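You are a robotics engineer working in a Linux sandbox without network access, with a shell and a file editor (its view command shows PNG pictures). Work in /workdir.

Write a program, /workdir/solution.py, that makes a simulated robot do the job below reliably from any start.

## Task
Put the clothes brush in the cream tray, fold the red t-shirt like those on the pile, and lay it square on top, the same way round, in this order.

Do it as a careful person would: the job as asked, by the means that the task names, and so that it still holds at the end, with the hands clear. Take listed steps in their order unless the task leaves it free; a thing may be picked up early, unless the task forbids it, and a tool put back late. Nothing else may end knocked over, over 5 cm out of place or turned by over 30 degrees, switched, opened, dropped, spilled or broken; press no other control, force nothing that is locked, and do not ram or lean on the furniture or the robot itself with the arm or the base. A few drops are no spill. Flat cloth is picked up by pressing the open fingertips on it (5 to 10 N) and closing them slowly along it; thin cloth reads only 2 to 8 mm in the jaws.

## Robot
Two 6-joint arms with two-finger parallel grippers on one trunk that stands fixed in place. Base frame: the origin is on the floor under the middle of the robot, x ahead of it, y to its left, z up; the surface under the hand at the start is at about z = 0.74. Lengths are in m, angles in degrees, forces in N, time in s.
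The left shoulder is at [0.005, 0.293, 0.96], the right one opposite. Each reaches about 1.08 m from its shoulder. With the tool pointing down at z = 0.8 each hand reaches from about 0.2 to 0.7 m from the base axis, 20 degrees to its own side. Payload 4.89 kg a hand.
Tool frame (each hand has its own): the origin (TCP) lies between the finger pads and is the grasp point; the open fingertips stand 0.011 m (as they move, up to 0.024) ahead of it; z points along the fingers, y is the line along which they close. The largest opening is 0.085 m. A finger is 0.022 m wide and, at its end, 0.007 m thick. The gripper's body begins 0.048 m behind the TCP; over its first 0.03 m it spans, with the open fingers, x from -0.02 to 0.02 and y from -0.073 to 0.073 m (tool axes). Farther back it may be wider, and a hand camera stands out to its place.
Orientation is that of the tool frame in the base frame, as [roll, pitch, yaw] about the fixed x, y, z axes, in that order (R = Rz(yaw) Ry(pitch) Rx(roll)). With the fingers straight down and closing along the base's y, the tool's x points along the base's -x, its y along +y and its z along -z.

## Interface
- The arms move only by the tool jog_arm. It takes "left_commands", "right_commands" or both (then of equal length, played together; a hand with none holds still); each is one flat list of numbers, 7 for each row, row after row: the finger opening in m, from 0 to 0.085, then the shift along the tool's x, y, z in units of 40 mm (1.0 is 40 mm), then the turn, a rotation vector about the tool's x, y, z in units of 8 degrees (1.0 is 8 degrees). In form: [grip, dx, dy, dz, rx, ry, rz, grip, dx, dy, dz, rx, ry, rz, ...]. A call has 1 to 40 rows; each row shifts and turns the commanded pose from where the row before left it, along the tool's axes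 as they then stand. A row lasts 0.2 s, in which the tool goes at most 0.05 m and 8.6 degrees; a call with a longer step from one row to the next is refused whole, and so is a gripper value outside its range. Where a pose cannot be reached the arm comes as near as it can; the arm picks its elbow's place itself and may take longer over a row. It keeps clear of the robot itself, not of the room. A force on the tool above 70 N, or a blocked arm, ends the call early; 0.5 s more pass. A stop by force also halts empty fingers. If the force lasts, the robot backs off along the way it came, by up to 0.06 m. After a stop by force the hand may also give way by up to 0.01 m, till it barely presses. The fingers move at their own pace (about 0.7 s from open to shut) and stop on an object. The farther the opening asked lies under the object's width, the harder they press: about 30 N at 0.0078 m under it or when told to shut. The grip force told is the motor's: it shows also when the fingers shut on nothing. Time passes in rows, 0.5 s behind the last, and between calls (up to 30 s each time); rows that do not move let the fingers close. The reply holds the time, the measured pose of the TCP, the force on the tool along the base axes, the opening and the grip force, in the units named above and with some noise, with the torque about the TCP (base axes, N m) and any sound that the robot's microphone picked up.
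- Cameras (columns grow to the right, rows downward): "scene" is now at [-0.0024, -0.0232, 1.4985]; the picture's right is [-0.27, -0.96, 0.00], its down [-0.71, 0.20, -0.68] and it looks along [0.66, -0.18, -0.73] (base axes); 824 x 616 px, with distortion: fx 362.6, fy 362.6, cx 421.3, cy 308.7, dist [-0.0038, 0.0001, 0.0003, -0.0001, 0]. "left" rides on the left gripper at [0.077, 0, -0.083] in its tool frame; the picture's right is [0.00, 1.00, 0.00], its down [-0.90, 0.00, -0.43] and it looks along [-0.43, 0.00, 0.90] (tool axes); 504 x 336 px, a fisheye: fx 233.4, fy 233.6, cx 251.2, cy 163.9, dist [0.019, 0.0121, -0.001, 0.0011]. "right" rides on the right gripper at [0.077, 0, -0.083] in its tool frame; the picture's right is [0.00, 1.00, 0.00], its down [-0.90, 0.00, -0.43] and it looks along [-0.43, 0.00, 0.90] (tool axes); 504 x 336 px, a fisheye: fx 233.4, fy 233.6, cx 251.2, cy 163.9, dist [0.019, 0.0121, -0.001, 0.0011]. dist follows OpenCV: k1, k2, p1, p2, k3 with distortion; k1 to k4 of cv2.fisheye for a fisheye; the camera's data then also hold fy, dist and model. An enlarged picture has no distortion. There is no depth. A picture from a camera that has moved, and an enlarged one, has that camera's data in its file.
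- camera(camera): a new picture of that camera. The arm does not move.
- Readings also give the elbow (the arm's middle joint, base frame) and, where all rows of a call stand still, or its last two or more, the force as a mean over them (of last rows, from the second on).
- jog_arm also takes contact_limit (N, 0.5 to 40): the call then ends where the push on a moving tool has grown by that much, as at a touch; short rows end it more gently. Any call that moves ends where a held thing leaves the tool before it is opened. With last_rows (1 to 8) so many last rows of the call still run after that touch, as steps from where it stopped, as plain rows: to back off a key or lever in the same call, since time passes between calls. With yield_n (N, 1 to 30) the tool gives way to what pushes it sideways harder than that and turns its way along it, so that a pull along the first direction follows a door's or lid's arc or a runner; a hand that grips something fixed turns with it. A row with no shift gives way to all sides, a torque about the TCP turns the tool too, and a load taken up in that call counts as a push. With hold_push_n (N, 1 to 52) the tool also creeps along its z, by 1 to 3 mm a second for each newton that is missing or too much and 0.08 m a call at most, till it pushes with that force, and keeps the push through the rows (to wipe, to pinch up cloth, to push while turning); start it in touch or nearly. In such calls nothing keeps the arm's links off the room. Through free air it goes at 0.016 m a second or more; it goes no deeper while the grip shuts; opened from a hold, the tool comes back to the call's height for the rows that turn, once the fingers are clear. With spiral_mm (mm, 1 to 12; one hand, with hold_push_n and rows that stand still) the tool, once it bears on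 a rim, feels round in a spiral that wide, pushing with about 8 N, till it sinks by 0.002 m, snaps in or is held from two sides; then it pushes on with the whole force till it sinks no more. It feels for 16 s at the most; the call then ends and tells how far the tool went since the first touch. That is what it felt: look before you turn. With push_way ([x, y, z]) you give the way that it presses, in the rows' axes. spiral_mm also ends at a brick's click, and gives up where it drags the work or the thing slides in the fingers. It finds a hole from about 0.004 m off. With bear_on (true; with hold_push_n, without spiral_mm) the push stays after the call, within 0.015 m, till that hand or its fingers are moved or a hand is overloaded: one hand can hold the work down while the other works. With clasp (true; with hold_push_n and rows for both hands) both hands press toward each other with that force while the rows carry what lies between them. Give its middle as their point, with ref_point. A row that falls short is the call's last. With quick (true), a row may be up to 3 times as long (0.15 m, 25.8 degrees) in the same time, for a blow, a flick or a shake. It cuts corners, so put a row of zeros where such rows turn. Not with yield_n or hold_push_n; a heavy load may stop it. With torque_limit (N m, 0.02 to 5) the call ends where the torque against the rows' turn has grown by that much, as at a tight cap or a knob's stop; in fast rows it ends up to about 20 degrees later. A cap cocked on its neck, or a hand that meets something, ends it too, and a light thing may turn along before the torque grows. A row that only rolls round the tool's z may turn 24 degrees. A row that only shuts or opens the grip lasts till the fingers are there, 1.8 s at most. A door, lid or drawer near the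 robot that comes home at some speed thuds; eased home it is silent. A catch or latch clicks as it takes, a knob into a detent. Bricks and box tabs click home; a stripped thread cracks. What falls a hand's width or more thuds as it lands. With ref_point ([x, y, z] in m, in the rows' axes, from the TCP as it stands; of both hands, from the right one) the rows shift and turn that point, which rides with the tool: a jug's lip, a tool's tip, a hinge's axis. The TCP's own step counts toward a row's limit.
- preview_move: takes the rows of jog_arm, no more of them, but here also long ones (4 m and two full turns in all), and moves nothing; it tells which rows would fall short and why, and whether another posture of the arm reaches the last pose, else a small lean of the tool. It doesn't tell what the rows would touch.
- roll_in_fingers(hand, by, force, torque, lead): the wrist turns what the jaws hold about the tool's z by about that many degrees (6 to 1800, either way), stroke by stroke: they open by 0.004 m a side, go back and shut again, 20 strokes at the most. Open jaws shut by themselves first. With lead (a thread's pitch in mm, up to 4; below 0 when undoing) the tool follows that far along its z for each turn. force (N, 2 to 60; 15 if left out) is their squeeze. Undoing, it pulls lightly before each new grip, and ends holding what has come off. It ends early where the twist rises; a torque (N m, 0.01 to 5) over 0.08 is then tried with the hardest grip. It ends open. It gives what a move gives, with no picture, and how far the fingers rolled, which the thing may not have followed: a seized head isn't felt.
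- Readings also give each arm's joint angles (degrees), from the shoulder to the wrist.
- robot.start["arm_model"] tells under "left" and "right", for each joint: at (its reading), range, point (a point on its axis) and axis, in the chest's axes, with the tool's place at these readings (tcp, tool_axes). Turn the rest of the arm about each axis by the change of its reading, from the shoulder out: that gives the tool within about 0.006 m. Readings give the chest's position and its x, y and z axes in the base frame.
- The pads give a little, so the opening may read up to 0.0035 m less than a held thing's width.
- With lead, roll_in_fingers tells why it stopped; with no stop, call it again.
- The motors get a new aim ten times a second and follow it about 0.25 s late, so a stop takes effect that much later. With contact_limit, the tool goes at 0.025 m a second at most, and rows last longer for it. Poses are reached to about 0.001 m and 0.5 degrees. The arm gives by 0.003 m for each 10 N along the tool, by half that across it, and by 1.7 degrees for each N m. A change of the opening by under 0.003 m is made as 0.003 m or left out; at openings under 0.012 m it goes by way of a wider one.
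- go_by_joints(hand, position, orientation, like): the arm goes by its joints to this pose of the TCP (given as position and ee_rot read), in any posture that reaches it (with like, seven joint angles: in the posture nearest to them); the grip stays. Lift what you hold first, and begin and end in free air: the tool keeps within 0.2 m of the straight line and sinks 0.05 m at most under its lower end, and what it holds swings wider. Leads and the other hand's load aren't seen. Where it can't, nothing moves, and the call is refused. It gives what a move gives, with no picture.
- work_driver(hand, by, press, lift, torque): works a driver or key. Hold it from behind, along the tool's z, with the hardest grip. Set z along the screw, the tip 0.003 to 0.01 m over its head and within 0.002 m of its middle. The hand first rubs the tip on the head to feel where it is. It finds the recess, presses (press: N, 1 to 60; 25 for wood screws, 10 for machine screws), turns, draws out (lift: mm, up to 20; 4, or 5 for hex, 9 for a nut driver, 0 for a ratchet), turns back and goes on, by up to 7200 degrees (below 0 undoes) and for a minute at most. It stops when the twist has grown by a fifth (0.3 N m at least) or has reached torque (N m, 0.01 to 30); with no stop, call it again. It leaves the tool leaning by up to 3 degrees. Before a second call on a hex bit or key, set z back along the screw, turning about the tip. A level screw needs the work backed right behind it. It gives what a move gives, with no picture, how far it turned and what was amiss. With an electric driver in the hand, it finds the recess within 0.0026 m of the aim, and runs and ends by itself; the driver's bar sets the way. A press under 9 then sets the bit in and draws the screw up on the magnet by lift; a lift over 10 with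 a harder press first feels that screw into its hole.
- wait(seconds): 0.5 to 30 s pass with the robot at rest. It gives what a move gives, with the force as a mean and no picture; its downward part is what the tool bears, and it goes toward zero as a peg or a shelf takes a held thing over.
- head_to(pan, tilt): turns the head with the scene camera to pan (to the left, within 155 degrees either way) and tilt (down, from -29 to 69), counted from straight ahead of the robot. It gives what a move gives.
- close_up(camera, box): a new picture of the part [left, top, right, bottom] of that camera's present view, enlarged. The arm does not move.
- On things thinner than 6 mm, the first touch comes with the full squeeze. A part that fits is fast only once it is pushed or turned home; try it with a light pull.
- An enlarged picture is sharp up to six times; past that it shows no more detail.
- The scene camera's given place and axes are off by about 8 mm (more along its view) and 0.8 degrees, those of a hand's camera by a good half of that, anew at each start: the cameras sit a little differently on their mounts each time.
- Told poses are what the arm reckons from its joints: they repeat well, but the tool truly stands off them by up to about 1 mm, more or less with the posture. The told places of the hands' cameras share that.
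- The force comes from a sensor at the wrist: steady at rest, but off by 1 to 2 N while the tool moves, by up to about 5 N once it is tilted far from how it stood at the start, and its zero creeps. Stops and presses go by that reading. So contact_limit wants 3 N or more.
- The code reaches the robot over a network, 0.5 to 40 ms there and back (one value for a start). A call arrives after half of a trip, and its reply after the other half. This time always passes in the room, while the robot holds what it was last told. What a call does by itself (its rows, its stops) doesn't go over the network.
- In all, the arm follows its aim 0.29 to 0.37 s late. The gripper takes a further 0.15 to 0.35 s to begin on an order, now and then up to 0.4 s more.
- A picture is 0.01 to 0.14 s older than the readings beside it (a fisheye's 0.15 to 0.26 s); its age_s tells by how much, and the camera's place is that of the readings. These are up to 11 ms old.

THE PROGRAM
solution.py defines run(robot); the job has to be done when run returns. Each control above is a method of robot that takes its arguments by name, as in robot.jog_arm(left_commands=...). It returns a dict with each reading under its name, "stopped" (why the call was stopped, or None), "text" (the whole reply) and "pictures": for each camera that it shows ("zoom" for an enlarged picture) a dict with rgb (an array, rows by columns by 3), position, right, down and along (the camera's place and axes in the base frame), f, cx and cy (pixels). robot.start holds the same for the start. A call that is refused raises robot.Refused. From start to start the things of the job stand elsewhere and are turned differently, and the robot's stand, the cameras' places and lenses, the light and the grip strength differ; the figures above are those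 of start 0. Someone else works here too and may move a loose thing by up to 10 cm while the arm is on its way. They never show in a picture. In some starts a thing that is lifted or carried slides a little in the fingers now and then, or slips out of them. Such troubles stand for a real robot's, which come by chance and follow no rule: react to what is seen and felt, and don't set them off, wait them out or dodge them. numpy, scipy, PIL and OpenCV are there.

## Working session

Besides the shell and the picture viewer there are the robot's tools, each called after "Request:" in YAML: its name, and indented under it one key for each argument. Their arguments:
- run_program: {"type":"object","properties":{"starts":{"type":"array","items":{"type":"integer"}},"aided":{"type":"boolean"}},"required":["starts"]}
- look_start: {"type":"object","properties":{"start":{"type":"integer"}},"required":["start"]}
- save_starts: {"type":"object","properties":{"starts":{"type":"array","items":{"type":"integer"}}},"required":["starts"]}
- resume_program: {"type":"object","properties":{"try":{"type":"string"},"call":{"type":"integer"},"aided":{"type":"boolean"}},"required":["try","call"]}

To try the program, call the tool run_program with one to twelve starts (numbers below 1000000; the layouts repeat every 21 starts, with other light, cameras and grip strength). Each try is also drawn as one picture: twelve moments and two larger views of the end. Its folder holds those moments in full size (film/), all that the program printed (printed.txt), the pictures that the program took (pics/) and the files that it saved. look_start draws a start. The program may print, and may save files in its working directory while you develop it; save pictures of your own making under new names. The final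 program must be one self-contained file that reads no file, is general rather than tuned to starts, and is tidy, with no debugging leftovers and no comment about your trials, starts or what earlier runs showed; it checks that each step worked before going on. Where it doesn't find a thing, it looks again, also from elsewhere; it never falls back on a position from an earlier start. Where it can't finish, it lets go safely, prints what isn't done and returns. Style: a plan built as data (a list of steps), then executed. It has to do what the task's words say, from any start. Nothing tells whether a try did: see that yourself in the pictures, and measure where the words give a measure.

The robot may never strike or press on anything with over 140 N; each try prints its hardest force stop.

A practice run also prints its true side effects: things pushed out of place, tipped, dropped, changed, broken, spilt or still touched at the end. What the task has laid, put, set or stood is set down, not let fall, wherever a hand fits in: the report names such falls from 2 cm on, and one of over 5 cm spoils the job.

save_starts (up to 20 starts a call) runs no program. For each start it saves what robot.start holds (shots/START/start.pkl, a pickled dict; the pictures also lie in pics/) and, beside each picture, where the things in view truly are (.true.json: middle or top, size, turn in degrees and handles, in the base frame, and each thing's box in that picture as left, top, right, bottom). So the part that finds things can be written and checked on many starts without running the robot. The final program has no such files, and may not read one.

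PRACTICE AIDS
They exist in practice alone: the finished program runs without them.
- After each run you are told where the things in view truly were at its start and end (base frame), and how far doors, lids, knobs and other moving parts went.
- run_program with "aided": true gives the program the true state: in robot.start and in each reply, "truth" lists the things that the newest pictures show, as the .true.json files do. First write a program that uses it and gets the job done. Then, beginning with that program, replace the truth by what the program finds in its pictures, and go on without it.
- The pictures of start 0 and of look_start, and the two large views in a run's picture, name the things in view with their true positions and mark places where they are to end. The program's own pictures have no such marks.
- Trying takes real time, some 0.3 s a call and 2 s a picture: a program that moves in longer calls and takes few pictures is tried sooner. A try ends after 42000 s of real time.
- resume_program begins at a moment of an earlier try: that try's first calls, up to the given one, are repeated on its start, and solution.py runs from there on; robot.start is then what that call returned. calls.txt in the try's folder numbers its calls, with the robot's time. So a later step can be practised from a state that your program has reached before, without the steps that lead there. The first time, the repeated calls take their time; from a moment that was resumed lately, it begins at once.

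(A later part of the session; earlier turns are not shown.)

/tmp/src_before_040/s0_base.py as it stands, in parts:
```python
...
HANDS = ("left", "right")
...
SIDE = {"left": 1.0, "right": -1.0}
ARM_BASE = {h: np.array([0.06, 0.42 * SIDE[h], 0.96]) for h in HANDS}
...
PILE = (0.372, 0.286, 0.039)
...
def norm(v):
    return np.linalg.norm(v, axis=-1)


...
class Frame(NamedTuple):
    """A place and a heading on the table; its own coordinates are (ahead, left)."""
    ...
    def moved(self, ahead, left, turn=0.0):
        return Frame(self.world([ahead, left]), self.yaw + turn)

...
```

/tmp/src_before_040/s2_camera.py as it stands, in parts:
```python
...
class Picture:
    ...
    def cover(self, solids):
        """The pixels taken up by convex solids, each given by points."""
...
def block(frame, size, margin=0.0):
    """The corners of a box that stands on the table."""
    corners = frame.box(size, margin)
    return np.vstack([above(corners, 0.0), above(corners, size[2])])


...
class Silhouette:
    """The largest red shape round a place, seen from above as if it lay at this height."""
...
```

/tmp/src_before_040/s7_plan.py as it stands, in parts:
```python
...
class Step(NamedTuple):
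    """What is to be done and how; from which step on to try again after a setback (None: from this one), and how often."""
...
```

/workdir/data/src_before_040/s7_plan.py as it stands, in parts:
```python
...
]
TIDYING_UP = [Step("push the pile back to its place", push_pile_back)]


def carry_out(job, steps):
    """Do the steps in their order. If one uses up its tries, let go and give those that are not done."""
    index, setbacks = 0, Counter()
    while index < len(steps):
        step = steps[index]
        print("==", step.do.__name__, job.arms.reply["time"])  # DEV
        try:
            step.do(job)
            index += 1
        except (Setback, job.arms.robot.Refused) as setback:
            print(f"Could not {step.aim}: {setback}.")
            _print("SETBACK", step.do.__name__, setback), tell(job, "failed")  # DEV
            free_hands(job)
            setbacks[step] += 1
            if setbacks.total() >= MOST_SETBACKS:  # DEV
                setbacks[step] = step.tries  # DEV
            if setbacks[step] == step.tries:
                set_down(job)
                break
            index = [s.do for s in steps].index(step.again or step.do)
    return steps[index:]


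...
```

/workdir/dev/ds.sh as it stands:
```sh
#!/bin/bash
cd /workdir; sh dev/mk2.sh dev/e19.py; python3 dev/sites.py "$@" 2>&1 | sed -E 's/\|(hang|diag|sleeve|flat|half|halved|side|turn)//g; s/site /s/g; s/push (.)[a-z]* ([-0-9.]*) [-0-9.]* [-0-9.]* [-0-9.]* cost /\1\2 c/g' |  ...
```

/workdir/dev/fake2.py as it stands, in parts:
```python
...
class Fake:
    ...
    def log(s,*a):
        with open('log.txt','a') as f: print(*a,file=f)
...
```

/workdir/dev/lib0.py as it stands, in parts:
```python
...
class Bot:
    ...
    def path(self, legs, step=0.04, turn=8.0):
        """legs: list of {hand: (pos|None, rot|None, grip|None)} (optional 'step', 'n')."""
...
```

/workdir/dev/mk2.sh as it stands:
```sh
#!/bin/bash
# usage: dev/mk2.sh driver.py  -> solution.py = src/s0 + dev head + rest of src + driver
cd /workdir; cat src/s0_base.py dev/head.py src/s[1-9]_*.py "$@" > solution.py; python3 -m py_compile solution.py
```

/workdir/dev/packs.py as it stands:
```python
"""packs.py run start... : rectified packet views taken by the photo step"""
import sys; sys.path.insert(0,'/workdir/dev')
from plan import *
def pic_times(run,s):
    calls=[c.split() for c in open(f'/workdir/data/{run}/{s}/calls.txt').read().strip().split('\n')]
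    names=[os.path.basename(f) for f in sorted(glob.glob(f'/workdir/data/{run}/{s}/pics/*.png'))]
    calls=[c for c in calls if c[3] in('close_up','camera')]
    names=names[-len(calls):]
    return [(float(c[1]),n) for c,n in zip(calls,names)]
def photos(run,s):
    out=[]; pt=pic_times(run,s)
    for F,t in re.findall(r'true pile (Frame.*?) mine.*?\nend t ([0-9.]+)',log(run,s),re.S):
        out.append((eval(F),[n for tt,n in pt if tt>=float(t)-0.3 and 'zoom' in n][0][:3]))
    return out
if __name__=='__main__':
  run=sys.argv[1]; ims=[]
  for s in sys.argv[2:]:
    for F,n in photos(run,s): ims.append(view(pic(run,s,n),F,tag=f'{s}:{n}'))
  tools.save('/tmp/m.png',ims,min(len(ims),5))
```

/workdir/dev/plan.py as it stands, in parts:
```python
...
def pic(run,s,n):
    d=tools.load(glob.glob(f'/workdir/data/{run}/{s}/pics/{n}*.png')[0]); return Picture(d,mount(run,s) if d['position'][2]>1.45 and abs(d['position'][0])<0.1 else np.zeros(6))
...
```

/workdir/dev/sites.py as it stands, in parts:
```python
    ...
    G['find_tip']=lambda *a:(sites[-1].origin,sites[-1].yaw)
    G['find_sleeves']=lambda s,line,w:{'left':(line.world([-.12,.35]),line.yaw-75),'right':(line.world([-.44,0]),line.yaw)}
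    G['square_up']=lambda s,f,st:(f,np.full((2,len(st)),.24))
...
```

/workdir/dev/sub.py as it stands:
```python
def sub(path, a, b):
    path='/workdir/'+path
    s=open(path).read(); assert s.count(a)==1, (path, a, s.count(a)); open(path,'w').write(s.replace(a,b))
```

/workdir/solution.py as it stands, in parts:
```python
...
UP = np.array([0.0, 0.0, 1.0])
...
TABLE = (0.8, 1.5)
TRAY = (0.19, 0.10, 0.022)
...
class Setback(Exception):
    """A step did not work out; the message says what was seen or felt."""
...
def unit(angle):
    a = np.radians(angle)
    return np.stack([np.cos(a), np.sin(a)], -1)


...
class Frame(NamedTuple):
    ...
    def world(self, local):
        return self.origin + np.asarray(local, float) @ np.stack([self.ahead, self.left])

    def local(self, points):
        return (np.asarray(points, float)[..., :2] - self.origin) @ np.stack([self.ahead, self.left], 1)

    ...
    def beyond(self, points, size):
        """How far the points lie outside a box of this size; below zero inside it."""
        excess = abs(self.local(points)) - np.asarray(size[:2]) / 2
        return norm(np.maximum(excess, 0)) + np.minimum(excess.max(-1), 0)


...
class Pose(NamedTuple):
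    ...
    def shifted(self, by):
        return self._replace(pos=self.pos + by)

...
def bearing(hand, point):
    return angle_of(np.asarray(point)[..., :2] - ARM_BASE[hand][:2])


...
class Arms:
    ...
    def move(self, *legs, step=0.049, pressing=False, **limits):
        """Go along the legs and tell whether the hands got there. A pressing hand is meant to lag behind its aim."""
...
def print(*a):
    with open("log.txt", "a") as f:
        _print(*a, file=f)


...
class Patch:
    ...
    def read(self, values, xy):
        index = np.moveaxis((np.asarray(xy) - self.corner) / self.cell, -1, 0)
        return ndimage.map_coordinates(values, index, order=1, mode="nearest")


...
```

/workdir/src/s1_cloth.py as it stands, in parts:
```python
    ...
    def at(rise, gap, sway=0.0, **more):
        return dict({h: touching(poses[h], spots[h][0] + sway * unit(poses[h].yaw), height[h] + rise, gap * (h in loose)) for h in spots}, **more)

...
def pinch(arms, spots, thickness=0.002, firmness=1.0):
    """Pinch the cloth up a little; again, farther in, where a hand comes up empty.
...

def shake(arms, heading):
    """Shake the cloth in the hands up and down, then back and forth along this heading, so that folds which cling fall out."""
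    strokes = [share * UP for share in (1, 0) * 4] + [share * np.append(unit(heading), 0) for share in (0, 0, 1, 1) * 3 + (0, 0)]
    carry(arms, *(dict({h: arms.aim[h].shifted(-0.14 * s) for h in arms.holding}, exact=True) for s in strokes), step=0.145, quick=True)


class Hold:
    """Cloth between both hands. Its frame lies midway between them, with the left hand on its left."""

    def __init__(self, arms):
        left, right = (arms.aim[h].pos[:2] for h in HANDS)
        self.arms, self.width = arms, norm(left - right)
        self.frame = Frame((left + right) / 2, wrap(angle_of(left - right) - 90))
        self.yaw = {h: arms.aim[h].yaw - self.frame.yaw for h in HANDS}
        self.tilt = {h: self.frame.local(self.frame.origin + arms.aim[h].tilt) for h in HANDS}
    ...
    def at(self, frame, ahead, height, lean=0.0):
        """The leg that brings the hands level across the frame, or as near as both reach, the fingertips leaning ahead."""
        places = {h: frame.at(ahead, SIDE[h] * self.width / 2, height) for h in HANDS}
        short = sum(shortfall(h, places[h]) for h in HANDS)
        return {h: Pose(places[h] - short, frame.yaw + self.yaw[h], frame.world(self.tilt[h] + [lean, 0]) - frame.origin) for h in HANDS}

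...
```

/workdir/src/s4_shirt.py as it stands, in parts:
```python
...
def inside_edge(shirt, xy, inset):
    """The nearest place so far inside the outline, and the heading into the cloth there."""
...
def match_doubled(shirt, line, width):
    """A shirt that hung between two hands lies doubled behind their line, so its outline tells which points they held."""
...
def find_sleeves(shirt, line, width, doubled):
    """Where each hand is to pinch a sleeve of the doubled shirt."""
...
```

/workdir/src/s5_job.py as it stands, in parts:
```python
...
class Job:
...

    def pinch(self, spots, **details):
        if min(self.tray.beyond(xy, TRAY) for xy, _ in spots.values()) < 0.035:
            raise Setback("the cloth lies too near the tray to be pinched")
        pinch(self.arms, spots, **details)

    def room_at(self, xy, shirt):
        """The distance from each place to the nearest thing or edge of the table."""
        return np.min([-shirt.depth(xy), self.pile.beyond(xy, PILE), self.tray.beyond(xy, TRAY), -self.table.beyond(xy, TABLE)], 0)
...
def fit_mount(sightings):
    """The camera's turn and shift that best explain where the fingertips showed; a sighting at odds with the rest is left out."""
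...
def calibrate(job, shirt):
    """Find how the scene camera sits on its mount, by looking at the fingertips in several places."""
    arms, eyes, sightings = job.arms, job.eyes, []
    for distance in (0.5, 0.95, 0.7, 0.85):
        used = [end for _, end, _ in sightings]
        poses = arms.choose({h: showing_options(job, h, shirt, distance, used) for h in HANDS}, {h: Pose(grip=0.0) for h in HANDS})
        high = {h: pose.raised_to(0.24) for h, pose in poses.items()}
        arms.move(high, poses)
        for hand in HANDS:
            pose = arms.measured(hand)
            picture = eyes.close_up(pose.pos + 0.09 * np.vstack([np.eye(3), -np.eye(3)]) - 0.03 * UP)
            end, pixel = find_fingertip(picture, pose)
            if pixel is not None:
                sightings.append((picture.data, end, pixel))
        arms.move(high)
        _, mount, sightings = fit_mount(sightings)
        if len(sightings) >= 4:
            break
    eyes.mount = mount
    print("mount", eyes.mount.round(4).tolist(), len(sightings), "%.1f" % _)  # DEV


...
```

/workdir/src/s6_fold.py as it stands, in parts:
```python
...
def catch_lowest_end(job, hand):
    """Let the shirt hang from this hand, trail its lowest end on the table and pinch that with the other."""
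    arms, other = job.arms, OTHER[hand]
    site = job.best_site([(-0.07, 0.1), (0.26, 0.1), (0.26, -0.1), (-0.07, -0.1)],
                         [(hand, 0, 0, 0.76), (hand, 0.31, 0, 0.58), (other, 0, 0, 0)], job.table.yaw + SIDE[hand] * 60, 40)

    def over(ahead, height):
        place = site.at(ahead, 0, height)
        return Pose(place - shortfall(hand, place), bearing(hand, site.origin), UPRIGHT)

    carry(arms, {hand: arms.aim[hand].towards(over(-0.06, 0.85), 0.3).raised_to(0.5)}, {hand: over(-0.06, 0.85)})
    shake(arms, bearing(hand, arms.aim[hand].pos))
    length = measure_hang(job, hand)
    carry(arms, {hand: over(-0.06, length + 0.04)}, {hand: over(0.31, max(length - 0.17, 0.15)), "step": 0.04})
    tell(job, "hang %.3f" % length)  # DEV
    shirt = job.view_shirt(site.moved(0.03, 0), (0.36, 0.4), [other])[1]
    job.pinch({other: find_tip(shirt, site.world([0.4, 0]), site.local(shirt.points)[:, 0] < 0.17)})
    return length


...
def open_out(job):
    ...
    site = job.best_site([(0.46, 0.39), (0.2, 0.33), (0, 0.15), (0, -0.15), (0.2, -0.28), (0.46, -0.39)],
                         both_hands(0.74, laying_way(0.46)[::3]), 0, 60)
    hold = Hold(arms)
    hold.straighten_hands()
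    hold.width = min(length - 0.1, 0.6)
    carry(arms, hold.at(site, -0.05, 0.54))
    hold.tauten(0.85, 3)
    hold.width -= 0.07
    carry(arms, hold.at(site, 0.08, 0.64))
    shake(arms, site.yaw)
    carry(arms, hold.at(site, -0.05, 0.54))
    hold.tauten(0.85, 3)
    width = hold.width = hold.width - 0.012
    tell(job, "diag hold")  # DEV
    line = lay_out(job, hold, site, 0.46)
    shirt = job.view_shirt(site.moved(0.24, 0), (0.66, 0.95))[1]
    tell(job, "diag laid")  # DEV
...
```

View /tmp/m.png

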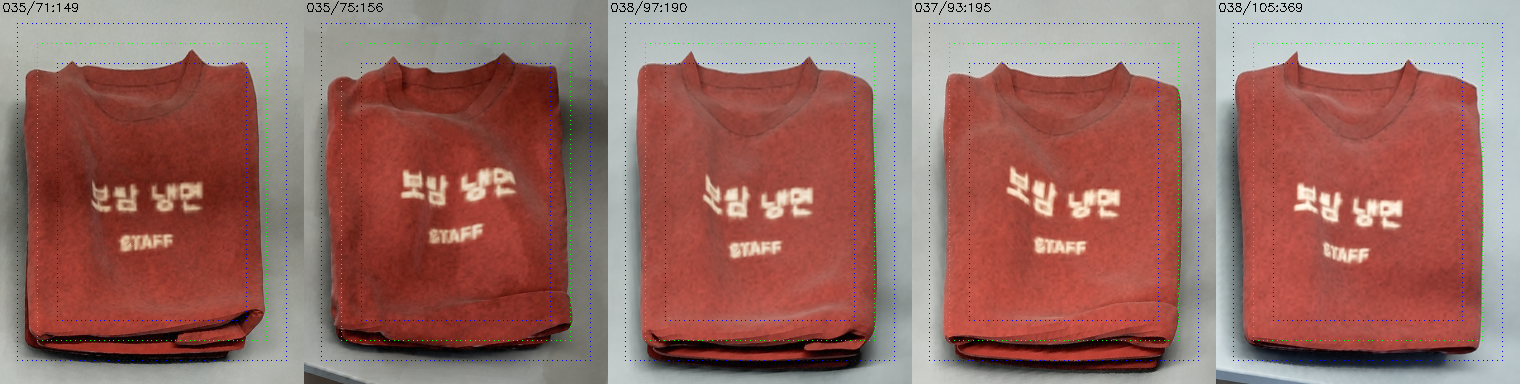

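```bash
cd /workdir && sed -i "s/G\['find_sleeves'\]=lambda s,line,w:/G['match_doubled']=lambda *a:G['Doubled'](0,0,'right',0,0,0)\n    G['find_sleeves']=lambda s,line,w,d:/" dev/sites.py && sh dev/ds.sh 7 0 1 11; cut -c1-200 /tmp/log7.txt | grep -v "box\|PILES\|print\|lifted" | head -60; cat dev/fake2.py | head -80
```

```text
7 t 216 r-0.069 c2|s12|s238|s116|s494|s318|r0.359 c19|ov-0.16,0.19|r-0.290 c4 {}
0 t 205 s0|s11|s30|s27|s62|r0.400 c33|ov0.06,0.03|r-0.400 c4 {}
1 t 197 s11|s7|s107|s54|s103|r0.100 c23|ov-0.22,-0.23|l-0.100 c3 {}
11 t 209 r-0.079 c3|s15|s9|s103|s147|s151|r0.329 c103|ov0.03,-0.07|r-0.250 c4 {}
push right -0.069 0.000 0.0 30.0 cost 2
   site 12 Frame(origin=array([ 0.641, -0.353]), yaw=-101.25)
rough 0.600 effort 0 {'left': Pose(pos=array([0.52 , 0.038, 0.96 ]), yaw=-71.25, tilt=array([ 22.501, -66.285]), grip=0.085)}
-- hang 0.600 24.0
   loose ['left'] True [(0.005, 0.0)]
   loose ['left'] True [(0.005, 0.0)]
   loose ['left'] True [(0.005, 0.0)]
pinch {'left': (-101, 40, 'z 0.0014', 7.1, 0.005, 0.0)} 35.2
   site 238 Frame(origin=array([ 0.555, -0.338]), yaw=48.75)
rough 0.780 effort 1 {'right': Pose(pos=array([ 0.329, -0.545,  0.96 ]), yaw=58.75, tilt=array([31.126, 51.295]), grip=0.085)}
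-- hang 0.780 53.6
   loose ['right'] True [(0.005, 0.2)]
   loose ['right'] True [(0.005, 0.2)]
   loose ['right'] True [(0.005, 0.2)]
pinch {'right': (49, 0, 'z 0.0014', 7.1, 0.005, 0.2)} 64.6
   site 116 Frame(origin=array([ 0.384, -0.646]), yaw=10)
-- diag hold 77.4
-- diag laid 88.2
sleeves {'left': (array([ 0.658, -0.243]), -65.0), 'right': (array([ 0.404, -0.643]), 10.0)}
   site 494 Frame(origin=array([ 0.497, -0.586]), yaw=20)
   loose ['left', 'right'] True [(0.005, 0.0), (0.005, 0.2)]
   loose ['left', 'right'] True [(0.005, 0.0), (0.005, 0.2)]
   loose ['left', 'right'] True [(0.005, 0.0), (0.005, 0.2)]
pinch {'left': (-65, 10, 'z 0.0014', 7.0, 0.005, 0.0), 'right': (10, 10, 'z 0.0014', 7.0, 0.005, 0.2)} 99.6
-- sleeve hold 105.2
-- flat laid 117.0
   site 318 Frame(origin=array([ 0.566, -0.507]), yaw=24.375)
   loose ['left', 'right'] True [(0.005, 0.0), (0.005, 0.2)]
   loose ['left', 'right'] True [(0.005, 0.0), (0.005, 0.2)]
   loose ['left', 'right'] True [(0.005, 0.0), (0.005, 0.2)]
pinch {'left': (-70, 20, 'z 0.0014', 6.8, 0.005, 0.0), 'right': (-70, 0, 'z 0.0014', 6.8, 0.005, 0.2)} 129.0
-- half hold w 0.499 T 0.0 133.0
length 0.382 [ 0.021  0.011  0.001 -0.017 -0.006 -0.003  0.    -0.003 -0.006 -0.017
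  0.001  0.011  0.021]
-- halved 142.8
push right 0.359 -0.029 0.0 20.0 cost 19
   loose ['left', 'right'] True [(0.005, 0.0), (0.005, 0.2)]
   loose ['left', 'right'] True [(0.005, 0.0), (0.005, 0.2)]
   loose ['left', 'right'] True [(0.005, 0.0), (0.005, 0.2)]
pinch {'left': (-156, 30, 'z 0.0015', 6.6, 0.005, 0.0), 'right': (24, 0, 'z 0.0015', 6.6, 0.005, 0.2)} 164.6
-- side hold w 0.267 T 0.0 171.2
-- turn 175.8
-- ov-0.16,0.19
push right -0.290 0.029 0.0 30.0 cost 4
"""Kinematics-only stand-in for catching errors before a slow run."""
import sys, os, pickle, json, runpy, time, numpy as np
from scipy.spatial.transform import Rotation as Rot
G={}
exec(''.join(open('/workdir/dev/lib%d.py'%i).read() for i in range(5)),G)
class Refused(Exception): pass
class Fake:
    Refused=Refused
    def __init__(s,i):
        s.start=pickle.load(open(f'/workdir/shots/{i}/start.pkl','rb'))
        T={}
        for c in ['scene','left','right']:
            for t in json.load(open(f'/workdir/shots/{i}/pics/000_{c}.true.json'))['things']: T[t['name']]=t
        s.start['truth']=list(T.values()); s.st=dict(s.start); s.t=0
    def log(s,*a):
        with open('log.txt','a') as f: print(*a,file=f)
    def jog_arm(s,contact_limit=None,**kw):
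        st=dict(s.st); st['stopped']=None
        tr={h:[(np.array(st[h+'_position']),Rot.from_euler('xyz',st[h+'_ee_rot'],degrees=True))] for h in ('left','right')}
        for h in ('left','right'):
            c=kw.get(h+'_commands')
            if c is None: continue
            c=np.array(c).reshape(-1,7); assert 1<=len(c)<=40
            if contact_limit and contact_limit<5: c=c[:max(1,len(c)//3)]; st['stopped']='the force on the tool changed'
            p=np.array(st[h+'_position']); R=Rot.from_euler('xyz',st[h+'_ee_rot'],degrees=True)
            for r in c:
                k=3 if kw.get('quick') else 1
                assert np.linalg.norm(r[1:4])*0.04<=0.05*k and np.linalg.norm(r[4:])*8<=8.6*k and 0<=r[0]<=0.085, r
                p=p+R.apply(r[1:4]*0.04); R=R*Rot.from_rotvec(np.radians(r[4:]*8))
                q=G['ik'](h,p,R); tr[h].append((p,R))
                if q is None or q[1]>0.812 or q[0][2]>160 or abs(q[0][5])>172: s.log('   !! reach',h,p.round(2),q)
            st[h+'_position']=p.tolist(); st[h+'_ee_rot']=R.as_euler('xyz',degrees=True).tolist(); st[h+'_opening']=max(0.005,round(float(r[0]),3)); n=len(c)
            tipz=(p+R.apply([0,0,G['tip'](r[0])]))[2]-0.009*np.hypot(*R.apply([0,0,1.])[:2])
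            st[h+'_wrist_force']=[0,0,round(max(0,(0.7435-tipz)*3300),1)]
        gs=[]
        for k in range(1,n+1):
            B=[G['body'](h,*tr[h][min(k,len(tr[h])-1)]) for h in tr]
            if B[0] is not None and B[1] is not None: gs.append((G['gap'](*B),k))
        if gs and min(gs)[0]<0.01: s.log('   !! arms',np.round(min(gs),3),'t',s.t,[tr[h][min(min(gs)[1],len(tr[h])-1)][0].round(2) for h in tr])
        s.t+=0.6+0.2*n; st['time']=round(s.t,1); s.st=st
        return st
    def camera(s,camera): return dict(s.start)
    def close_up(s,camera,box): return dict(s.start,pictures={'zoom':s.start['pictures'][camera]})
    def head_to(s,pan,tilt): s.t+=1.1; return s.st
    def wait(s,seconds): return s.st
if __name__=='__main__':
    os.chdir('/tmp')
    for i in sys.argv[1:]:
        open('log.txt','w').close()
        print('--- start',i)
        try: runpy.run_path('/workdir/solution.py')['run'](Fake(int(i)))
        finally: print(open('log.txt').read())
```

View /tmp/m.png

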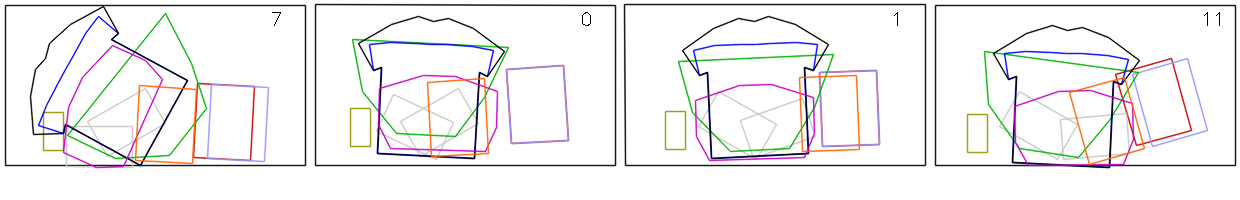

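```bash
cd /workdir && for s in 112 133; do echo "# $s"; sed -n '/== open_out/,$p' data/038/$s/log.txt | grep "^==\|STOPPED\|Could\|^failed\|sleeve hold\|diag hold\|   site\|half hold" | sed -E 's/ real [0-9]+//; s/F\[[^]]*\] //g; s/Frame\(origin=array//; s/ g[0-9.]+//g' | cut -c1-230 | awk 'NR<=42'; done
```

```text
# 112
== open_out 76.8
   site 11 ([ 0.644, -0.349]), yaw=-102.0)
   site 208 ([ 0.558, -0.333]), yaw=48.0)
   site 118 ([ 0.394, -0.649]), yaw=10)
diag hold t 137.1 | l [0.275, -0.27, 1.276] y10 t[8.0, -32.0] o0.0036 | r [0.41, -1.032, 1.279] y10 t[0.0, 0.0] o0.004
== lay_flat 150.7
   site 457 ([ 0.455, -0.604]), yaw=15)
sleeve hold t 170.7 | l [0.289, -0.362, 1.385] y15 t[8.0, -56.0] o0.0026 | r [0.423, -0.858, 1.384] y15 t[16.0, -56.0] o0.0036
STOPPED 172.9 stopped in row 6 (left hand): the arm was blocked (arm near the other arm); the commanded pose is now the measured one ['right hand out of reach, approached as far as the arm can: row 6 (row 6: the arm would meet the
Could not lay the shirt flat: a move with the shirt was cut short (stopped in row 6 (left hand): the arm was blocked (arm near the other arm); the commanded pose is now the measured one).
failed t 172.9 | l [0.299, -0.365, 1.375] y15 t[-18.0, -52.0] o0.0026 | r [0.422, -0.864, 1.378] y15 t[16.0, -38.0] o0.0036
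== open_out 179.8
   site 208 ([ 0.558, -0.333]), yaw=48.0)
Could not open the shirt out: the fingers do not get hold of the cloth.
failed t 233.3 | l [0.75, -0.093, 1.331] y-57 t[40.0, -24.0] o0.0023 | r [0.536, -0.104, 0.77] y6 t[0.0, -0.0] o0.0
== open_out 237.7
   site 208 ([ 0.558, -0.333]), yaw=48.0)
   site 11 ([ 0.644, -0.349]), yaw=-102.0)
   site 118 ([ 0.394, -0.649]), yaw=10)
diag hold t 287.8 | l [0.278, -0.293, 1.276] y10 t[8.0, -32.0] o0.0033 | r [0.406, -1.01, 1.281] y10 t[-0.0, -0.0] o0.0033
Could not open the shirt out: a sleeve lies under other cloth.
failed t 301.0 | l [0.718, 0.04, 1.02] y-30 t[0.0, -0.0] o0.0403 | r [0.439, -0.2, 1.138] y30 t[0.0, -0.0] o0.0396
== open_out 305.5
   site 11 ([ 0.644, -0.349]), yaw=-102.0)
   site 208 ([ 0.558, -0.333]), yaw=48.0)
   site 11 ([ 0.644, -0.349]), yaw=-102.0)
   site 208 ([ 0.558, -0.333]), yaw=48.0)
   site 118 ([ 0.394, -0.649]), yaw=10)
STOPPED 430.1 None ['left hand out of reach, approached as far as the arm can: row 16 (row 16: the arm would meet the other arm; short by 0.025 m and 4.0 degrees)']
Could not open the shirt out: a move with the shirt was cut short (out of reach).
failed t 430.1 | l [0.314, -0.359, 1.273] y7 t[9.0, -30.0] o0.0036 | r [0.393, -0.933, 1.28] y10 t[-0.0, 0.0] o0.005
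   site 136 ([ 0.651, -0.296]), yaw=0)
== push_pile_back 443.8
# 133
== open_out 75.9
   site 10 ([ 0.635, -0.323]), yaw=-101.5)
   site 164 ([ 0.54 , -0.339]), yaw=48.5)
   site 126 ([ 0.389, -0.646]), yaw=10)
diag hold t 140.4 | l [0.274, -0.286, 1.277] y10 t[8.0, -32.0] o0.0035 | r [0.404, -1.01, 1.28] y10 t[-0.0, -0.0] o0.0032
== lay_flat 154.5
   site 452 ([ 0.45, -0.6 ]), yaw=15)
sleeve hold t 171.2 | l [0.294, -0.4, 1.382] y15 t[8.0, -56.0] o0.0047 | r [0.405, -0.825, 1.388] y15 t[8.0, -39.0] o0.0035
== fold_in_half 183.7
   site 262 ([ 0.561, -0.498]), yaw=24.25)
half hold w 0.477 T 6.0 t 203.9 | l [0.87, -0.092, 1.165] y-66 t[44.0, -27.0] o0.0035 | r [1.055, -0.531, 1.159] y-66 t[64.0, 16.0] o0.0032
== check_halved 211.5
Could not get the halved shirt straight and face up: the halved shirt is askew, or not as long as those on the pile.
failed t 215.6 | l [0.648, 0.081, 1.02] y-30 t[0.0, -0.0] o0.0305 | r [0.293, -1.058, 1.02] y-70 t[-0.0, 0.0] o0.0305
== open_out 220.7
   site 10 ([ 0.635, -0.323]), yaw=-101.5)
   site 164 ([ 0.54 , -0.339]), yaw=48.5)
   site 126 ([ 0.389, -0.646]), yaw=10)
diag hold t 297.7 | l [0.272, -0.276, 1.274] y10 t[8.0, -32.0] o0.004 | r [0.409, -1.026, 1.278] y10 t[0.0, 0.0] o0.0047
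== lay_flat 310.0
   site 452 ([ 0.45, -0.6 ]), yaw=15)
Could not lay the shirt flat: the cloth lies too near the tray to be pinched.
failed t 310.0 | l [0.718, 0.04, 1.02] y-30 t[0.0, -0.0] o0.0395 | r [0.439, -0.2, 1.139] y30 t[0.0, -0.0] o0.0405
== open_out 314.5
   site 10 ([ 0.635, -0.323]), yaw=-101.5)
   site 164 ([ 0.54 , -0.339]), yaw=48.5)
   site 126 ([ 0.389, -0.646]), yaw=10)
diag hold t 384.6 | l [0.274, -0.284, 1.277] y10 t[8.0, -32.0] o0.0047 | r [0.402, -1.013, 1.281] y10 t[0.0, -0.0] o0.004
== lay_flat 397.5
   site 452 ([ 0.45, -0.6 ]), yaw=15)
sleeve hold t 416.4 | l [0.285, -0.359, 1.385] y15 t[8.0, -56.0] o0.0032 | r [0.416, -0.854, 1.385] y15 t[16.0, -56.0] o0.0035
STOPPED 418.8 stopped in row 7 (left hand): the arm was blocked (arm near the other arm); the commanded pose is now the measured one ['left hand out of reach, approached as far as the arm can: row 7 (row 7: the arm would meet the 
Could not lay the shirt flat: a move with the shirt was cut short (stopped in row 7 (left hand): the arm was blocked (arm near the other arm); the commanded pose is now the measured one).
failed t 418.8 | l [0.296, -0.361, 1.371] y15 t[-27.0, -59.0] o0.0032 | r [0.415, -0.86, 1.378] y15 t[14.0, -36.0] o0.0035
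STOPPED 423.8 None ['right hand out of reach, approached as far as the arm can: row 1 (row 1: the arm would meet the other arm; short by 0.005 m and 0.0 degrees)']
== open_out 423.8
   site 164 ([ 0.54 , -0.339]), yaw=48.5)
Could not open the shirt out: the fingers do not get hold of the cloth.
failed t 476.9 | l [0.73, -0.108, 1.235] y-57 t[40.0, 0.0] o0.0027 | r [0.459, -0.172, 0.772] y34 t[-0.0, -0.0] o0.0
   site 124 ([ 0.644, -0.291]), yaw=0)
== push_pile_back 495.9
STOPPED 508.7 stopped in row 3 (right hand): the held thing left the tool; the commanded pose is now the measured one ['stopped in row 3 (right hand): the held thing left the tool; the commanded pose is now the measured one']
```

```bash
cd /workdir && grep -c SHAKEFAIL data/039/*/log.txt | tr '\n' ' '; python3 - <<'F'
import sys; sys.path.insert(0,'/workdir/dev')
from sub import sub
s=open('/workdir/src/s1_cloth.py').read()
a=s.index('def shake'); b=s.index('class Hold')
s=s[:a]+'''def shake(arms, heading):
    """Shake the cloth in the hands up and down, then to and fro along this heading, so that folds which cling fall out."""
    strokes = [way * UP for way in (-0.14, 0) * 4] + [way * np.append(unit(heading), 0) for way in (0.07, 0.07, -0.07, -0.07) * 3 + (0, 0, 0)]
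    arms.move(*(dict({h: arms.aim[h].shifted(stroke) for h in arms.holding}, exact=True) for stroke in strokes), step=0.145, quick=True)


'''+s[b:]
open('/workdir/src/s1_cloth.py','w').write(s)
sub('src/s6_fold.py','shake(arms, bearing(hand, arms.aim[hand].pos))','shake(arms, bearing(hand, site.origin) + 90)')
sub('src/s6_fold.py','hold.at(site, 0.08, 0.64)','hold.at(site, 0.01, 0.64)')
sub('src/s5_job.py','''    def pinch(self, spots, **details):
        if min(self.tray.beyond(xy, TRAY) for xy, _ in spots.values()) < 0.035:
            raise Setback("the cloth lies too near the tray to be pinched")
        pinch(self.arms, spots, **details)
''','''    def pinch(self, spots, **details):
        """Pinch the cloth at these spots, or as near them as the table lies under it."""
        if min(self.tray.beyond(xy, TRAY) for xy, _ in spots.values()) < 0.035:
            raise Setback("the cloth lies too near the tray to be pinched")
        table, half = self.table, np.array(TABLE) / 2 - 0.018
        pinch(self.arms, {h: (table.world(np.clip(table.local(xy), -half, half)), heading) for h, (xy, heading) in spots.items()}, **details)
''')
sub('src/s5_job.py','''        _, mount, sightings = fit_mount(sightings)
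''','''        mount, sightings = fit_mount(sightings)[1:]
''')
sub('src/s5_job.py',''', len(sightings), "%.1f" % _)''',''', len(sightings))''')
sub('src/s7_plan.py','''            if setbacks[step] == step.tries:
''','''            if setbacks[step] == step.tries or job.arms.reply["time"] > PATIENCE:
''')
sub('src/s7_plan.py','''TIDYING_UP = [Step("push the pile back to its place", push_pile_back)]
''','''TIDYING_UP = [Step("push the pile back to its place", push_pile_back)]

# After so many seconds nothing is tried again.
PATIENCE = 1200
''')
F
cat > dev/final.sh <<'F'
#!/bin/bash
cd /workdir; cat src/s[0-9]_*.py | grep -v '# DEV$' > solution.py; python3 -m py_compile solution.py
python3 - <<'G'
import ast,re,builtins
s=open('/workdir/solution.py').read(); t=ast.parse(s)
loads={n.id for n in ast.walk(t) if isinstance(n,ast.Name) and isinstance(n.ctx,ast.Load)}
attrs={n.attr for n in ast.walk(t) if isinstance(n,ast.Attribute) and isinstance(n.ctx,ast.Load)}
defs={n.id for n in ast.walk(t) if isinstance(n,ast.Name) and isinstance(n.ctx,ast.Store)}|{n.name for n in ast.walk(t) if isinstance(n,(ast.FunctionDef,ast.ClassDef))}|{(a.asname or a.name) for n in ast.walk(t) if isinstance(n,(ast.Import,ast.ImportFrom)) for a in n.names}
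args={n.arg for n in ast.walk(t) if isinstance(n,ast.arg)}|{n.name for n in ast.walk(t) if isinstance(n,ast.ExceptHandler)}
print('unused',defs-loads-attrs); print('undefined',loads-defs-args-set(dir(builtins)))
print('unused attrs',{n.attr for n in ast.walk(t) if isinstance(n,ast.Attribute) and isinstance(n.ctx,ast.Store)}-attrs)
for f in ast.walk(t):
    if isinstance(f,ast.FunctionDef):
        st={n.id for n in ast.walk(f) if isinstance(n,ast.Name) and isinstance(n.ctx,ast.Store)}|{a.arg for a in f.args.args}
        u=st-{n.id for n in ast.walk(f) if isinstance(n,ast.Name) and isinstance(n.ctx,ast.Load)}-{'_','self'}
        if u: print(f.name,u)
print(len(s.split('\n')),'lines, longest',max(map(len,s.split('\n'))),'triple blanks',s.count('\n\n\n\n'),'prints',s.count(' print('))
G
F
sh dev/ds.sh $(seq 0 19) | grep -c . ; grep -l '!!' /tmp/log[0-9]*.txt; sh dev/final.sh; grep -n "#" solution.py | grep -v "# -----" | cut -c1-170
```

```text
data/039/100/log.txt:0 data/039/101/log.txt:0 data/039/105/log.txt:0 data/039/82/log.txt:0 data/039/85/log.txt:0 data/039/87/log.txt:0 data/039/97/log.txt:0 data/039/99/log.txt:0 20
unused {'__init__', 'run', '_'}
undefined set()
unused attrs set()
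finder {'near'}
1652 lines, longest 167 triple blanks 0 prints 3
27:# Sizes: length, width, height.
33:# The flat t-shirt as (from the hem, to the side): hem corner, armpit, cuff ends, shoulder, collar tip, back of the neck.
38:# The angle of the main axis of the lettering on the chest.
438:    # The fingers lock where they first meet resistance, so the pleat gets a moment to settle before they shut.
441:        # A row that sways a little keeps its usual length instead of waiting for the fingers.
815:    # The sloping shoulders leave the far corners empty, which draws the best box back.
967:# The pile's height, and the frame of the lettering on it, without the shirt that is to be folded.
980:        # What was last measured on the shirt.
982:        # With which hand, and near which place, it is best taken up again.
1063:                    # Drawn back with the hanging cloth, a hand has to keep clear of the other arm.
1189:        # A high grip, at another place each time, leaves the cloth behind.
1306:# The hands' way, as (ahead, height, lean), for laying the halved shirt down toward the robot.
1309:# Their way across the pile: out, drawing the shirt's lower side flat over the pile's edge, and back in an arc
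1310:# that lays the body on it while the upper side trails under.
1489:    # A sleeve may lie beside the body, so each side is followed up from the hem.
1526:        # Taken up by its other side, the shirt comes to lie the other way up.
1546:    # The pile may have shoved the shirt along, so its left side is found again first.
1622:# After so many seconds nothing is tried again.
```

```bash
cd /workdir && cat > /tmp/t.py <<'F'
import sys; sys.path.insert(0,'/workdir/dev')
from packs import *
out=[]
for run in ('038',):
  for s in sorted(os.listdir(f'/workdir/data/{run}')):
    t=log(run,s); pt=pic_times(run,s)
    for m in re.finditer(r'diag laid t ([0-9.]+)[^\n]*\n[^\n]*\n[^\n]*\nsleeves (.*)',t):
        site=eval(re.findall(r'site \S+ (Frame.*)',t[:m.start()])[-1]); w=float(re.findall(r'taut (\S+)',t[:m.start()])[-1])-0.012
        tt=float(m[1]); old=eval(m[2])
        c=[(abs(a-tt),-k,nm) for k,(a,nm) in enumerate(pt) if 'zoom' in nm and a>=tt-0.5]
        p=pic(run,s,min(c)[2][:3])
        pl=re.findall(r'box \[0.37\d* 0.29\d*\].*?(Frame.*)',t[:m.start()])[-1]
        sh=Silhouette(p,site.world([0.24,0]),p.cover([block(eval(pl).moved(0.01,0),PILE,0.018)]),half=0.665)
        end=0.46
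        while max(norm(site.at(end, SIDE[h] * w / 2, 0.04) - ARM_BASE[h]) for h in HANDS) > 1.04 and end > 0.3: end-=0.01
        line=site.moved(end,0); d=match_doubled(sh,line,w); new=find_sleeves(sh,line,w,d)
        spot=inside_edge(sh,line.world([0,0.5*SIDE[d.hem_hand]]),0.03)[0]
        P=np.array(eval(re.search(r'truth (\[\[.*?\]\])',m[0])[1]))
        out.append('%s %s %.3f hem %.3f'%(s,d.hem_hand[0],max(norm(new[h][0]-old[h][0]) for h in HANDS),norm(P[:2,:2]-spot).min()))
print(*out,sep=' | ')
F
timeout 400 python3 /tmp/t.py; timeout 170 python3 dev/fake2.py 3 2>&1 | tail -12 | cut -c1-250
```

```text
--- start 3
Could not put the brush in the tray: the brush does not come to lie in the tray.
Could not put the brush in the tray: the brush does not come to lie in the tray.
Could not put the brush in the tray: the brush does not come to lie in the tray.
Not done: put the brush in the tray; make room beside the pile; open the shirt out; lay the shirt flat; fold the shirt in half; get the halved shirt straight and face up; see that the brush is still in the tray; bring the pile within reach of both ha
Traceback (most recent call last):
  File "/tmp/t.py", line 16, in <module>
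    line=site.moved(end,0); d=match_doubled(sh,line,w); new=find_sleeves(sh,line,w,d)
                                                            ~~~~~~~~~~~~^^^^^^^^^^^^^
  File "<string>", line 910, in find_sleeves
Setback: the shirt does not lie open enough to tell its sleeves
```

```bash
cd /workdir && sed -i 's/; new=find_sleeves(sh,line,w,d)/\n        if d.misfit>.05 or abs(d.shift)>.16: print(s,tt,min(c),w,d[:3],sh.area,m[0].split("\\n")[2][:40]); continue\n        new=find_sleeves(sh,line,w,d)/' /tmp/t.py; timeout 400 python3 /tmp/t.py
```

```text
105 489.5 (0.0, -94, '302_zoom.png') 0.741 (0.08617059239626079, -0.14612974895205208, 'left') 0.1671375    fit 0.013 shift -0.045 [0.045 0.229] 
97 545.8 (0.0, -102, '352_zoom.png') 0.594 (0.059230017825980766, -0.13326174255614484, 'left') 0.1417625    fit 0.046 shift -0.141 [0.161 0.225] 
100 r 0.000 hem 0.056 | 101 r 0.003 hem 0.035 | 102 r 0.008 hem 0.046 | 103 r 0.001 hem 0.053 | 105 r 0.001 hem 0.033 | 112 r 0.003 hem 0.047 | 116 r 0.003 hem 0.077 | 133 r 0.001 hem 0.041 | 133 r 0.003 hem 0.050 | 133 r 0.001 hem 0.059 | 92 r 0.001 hem 0.033 | 94 r 0.000 hem 0.059 | 97 r 0.001 hem 0.034 | 99 r 0.001 hem 0.483
```

```bash
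cd /workdir && sh dev/final.sh | tail -1 && cp solution.py data/solution_040.py
```

```text
1652 lines, longest 167 triple blanks 0 prints 3
```

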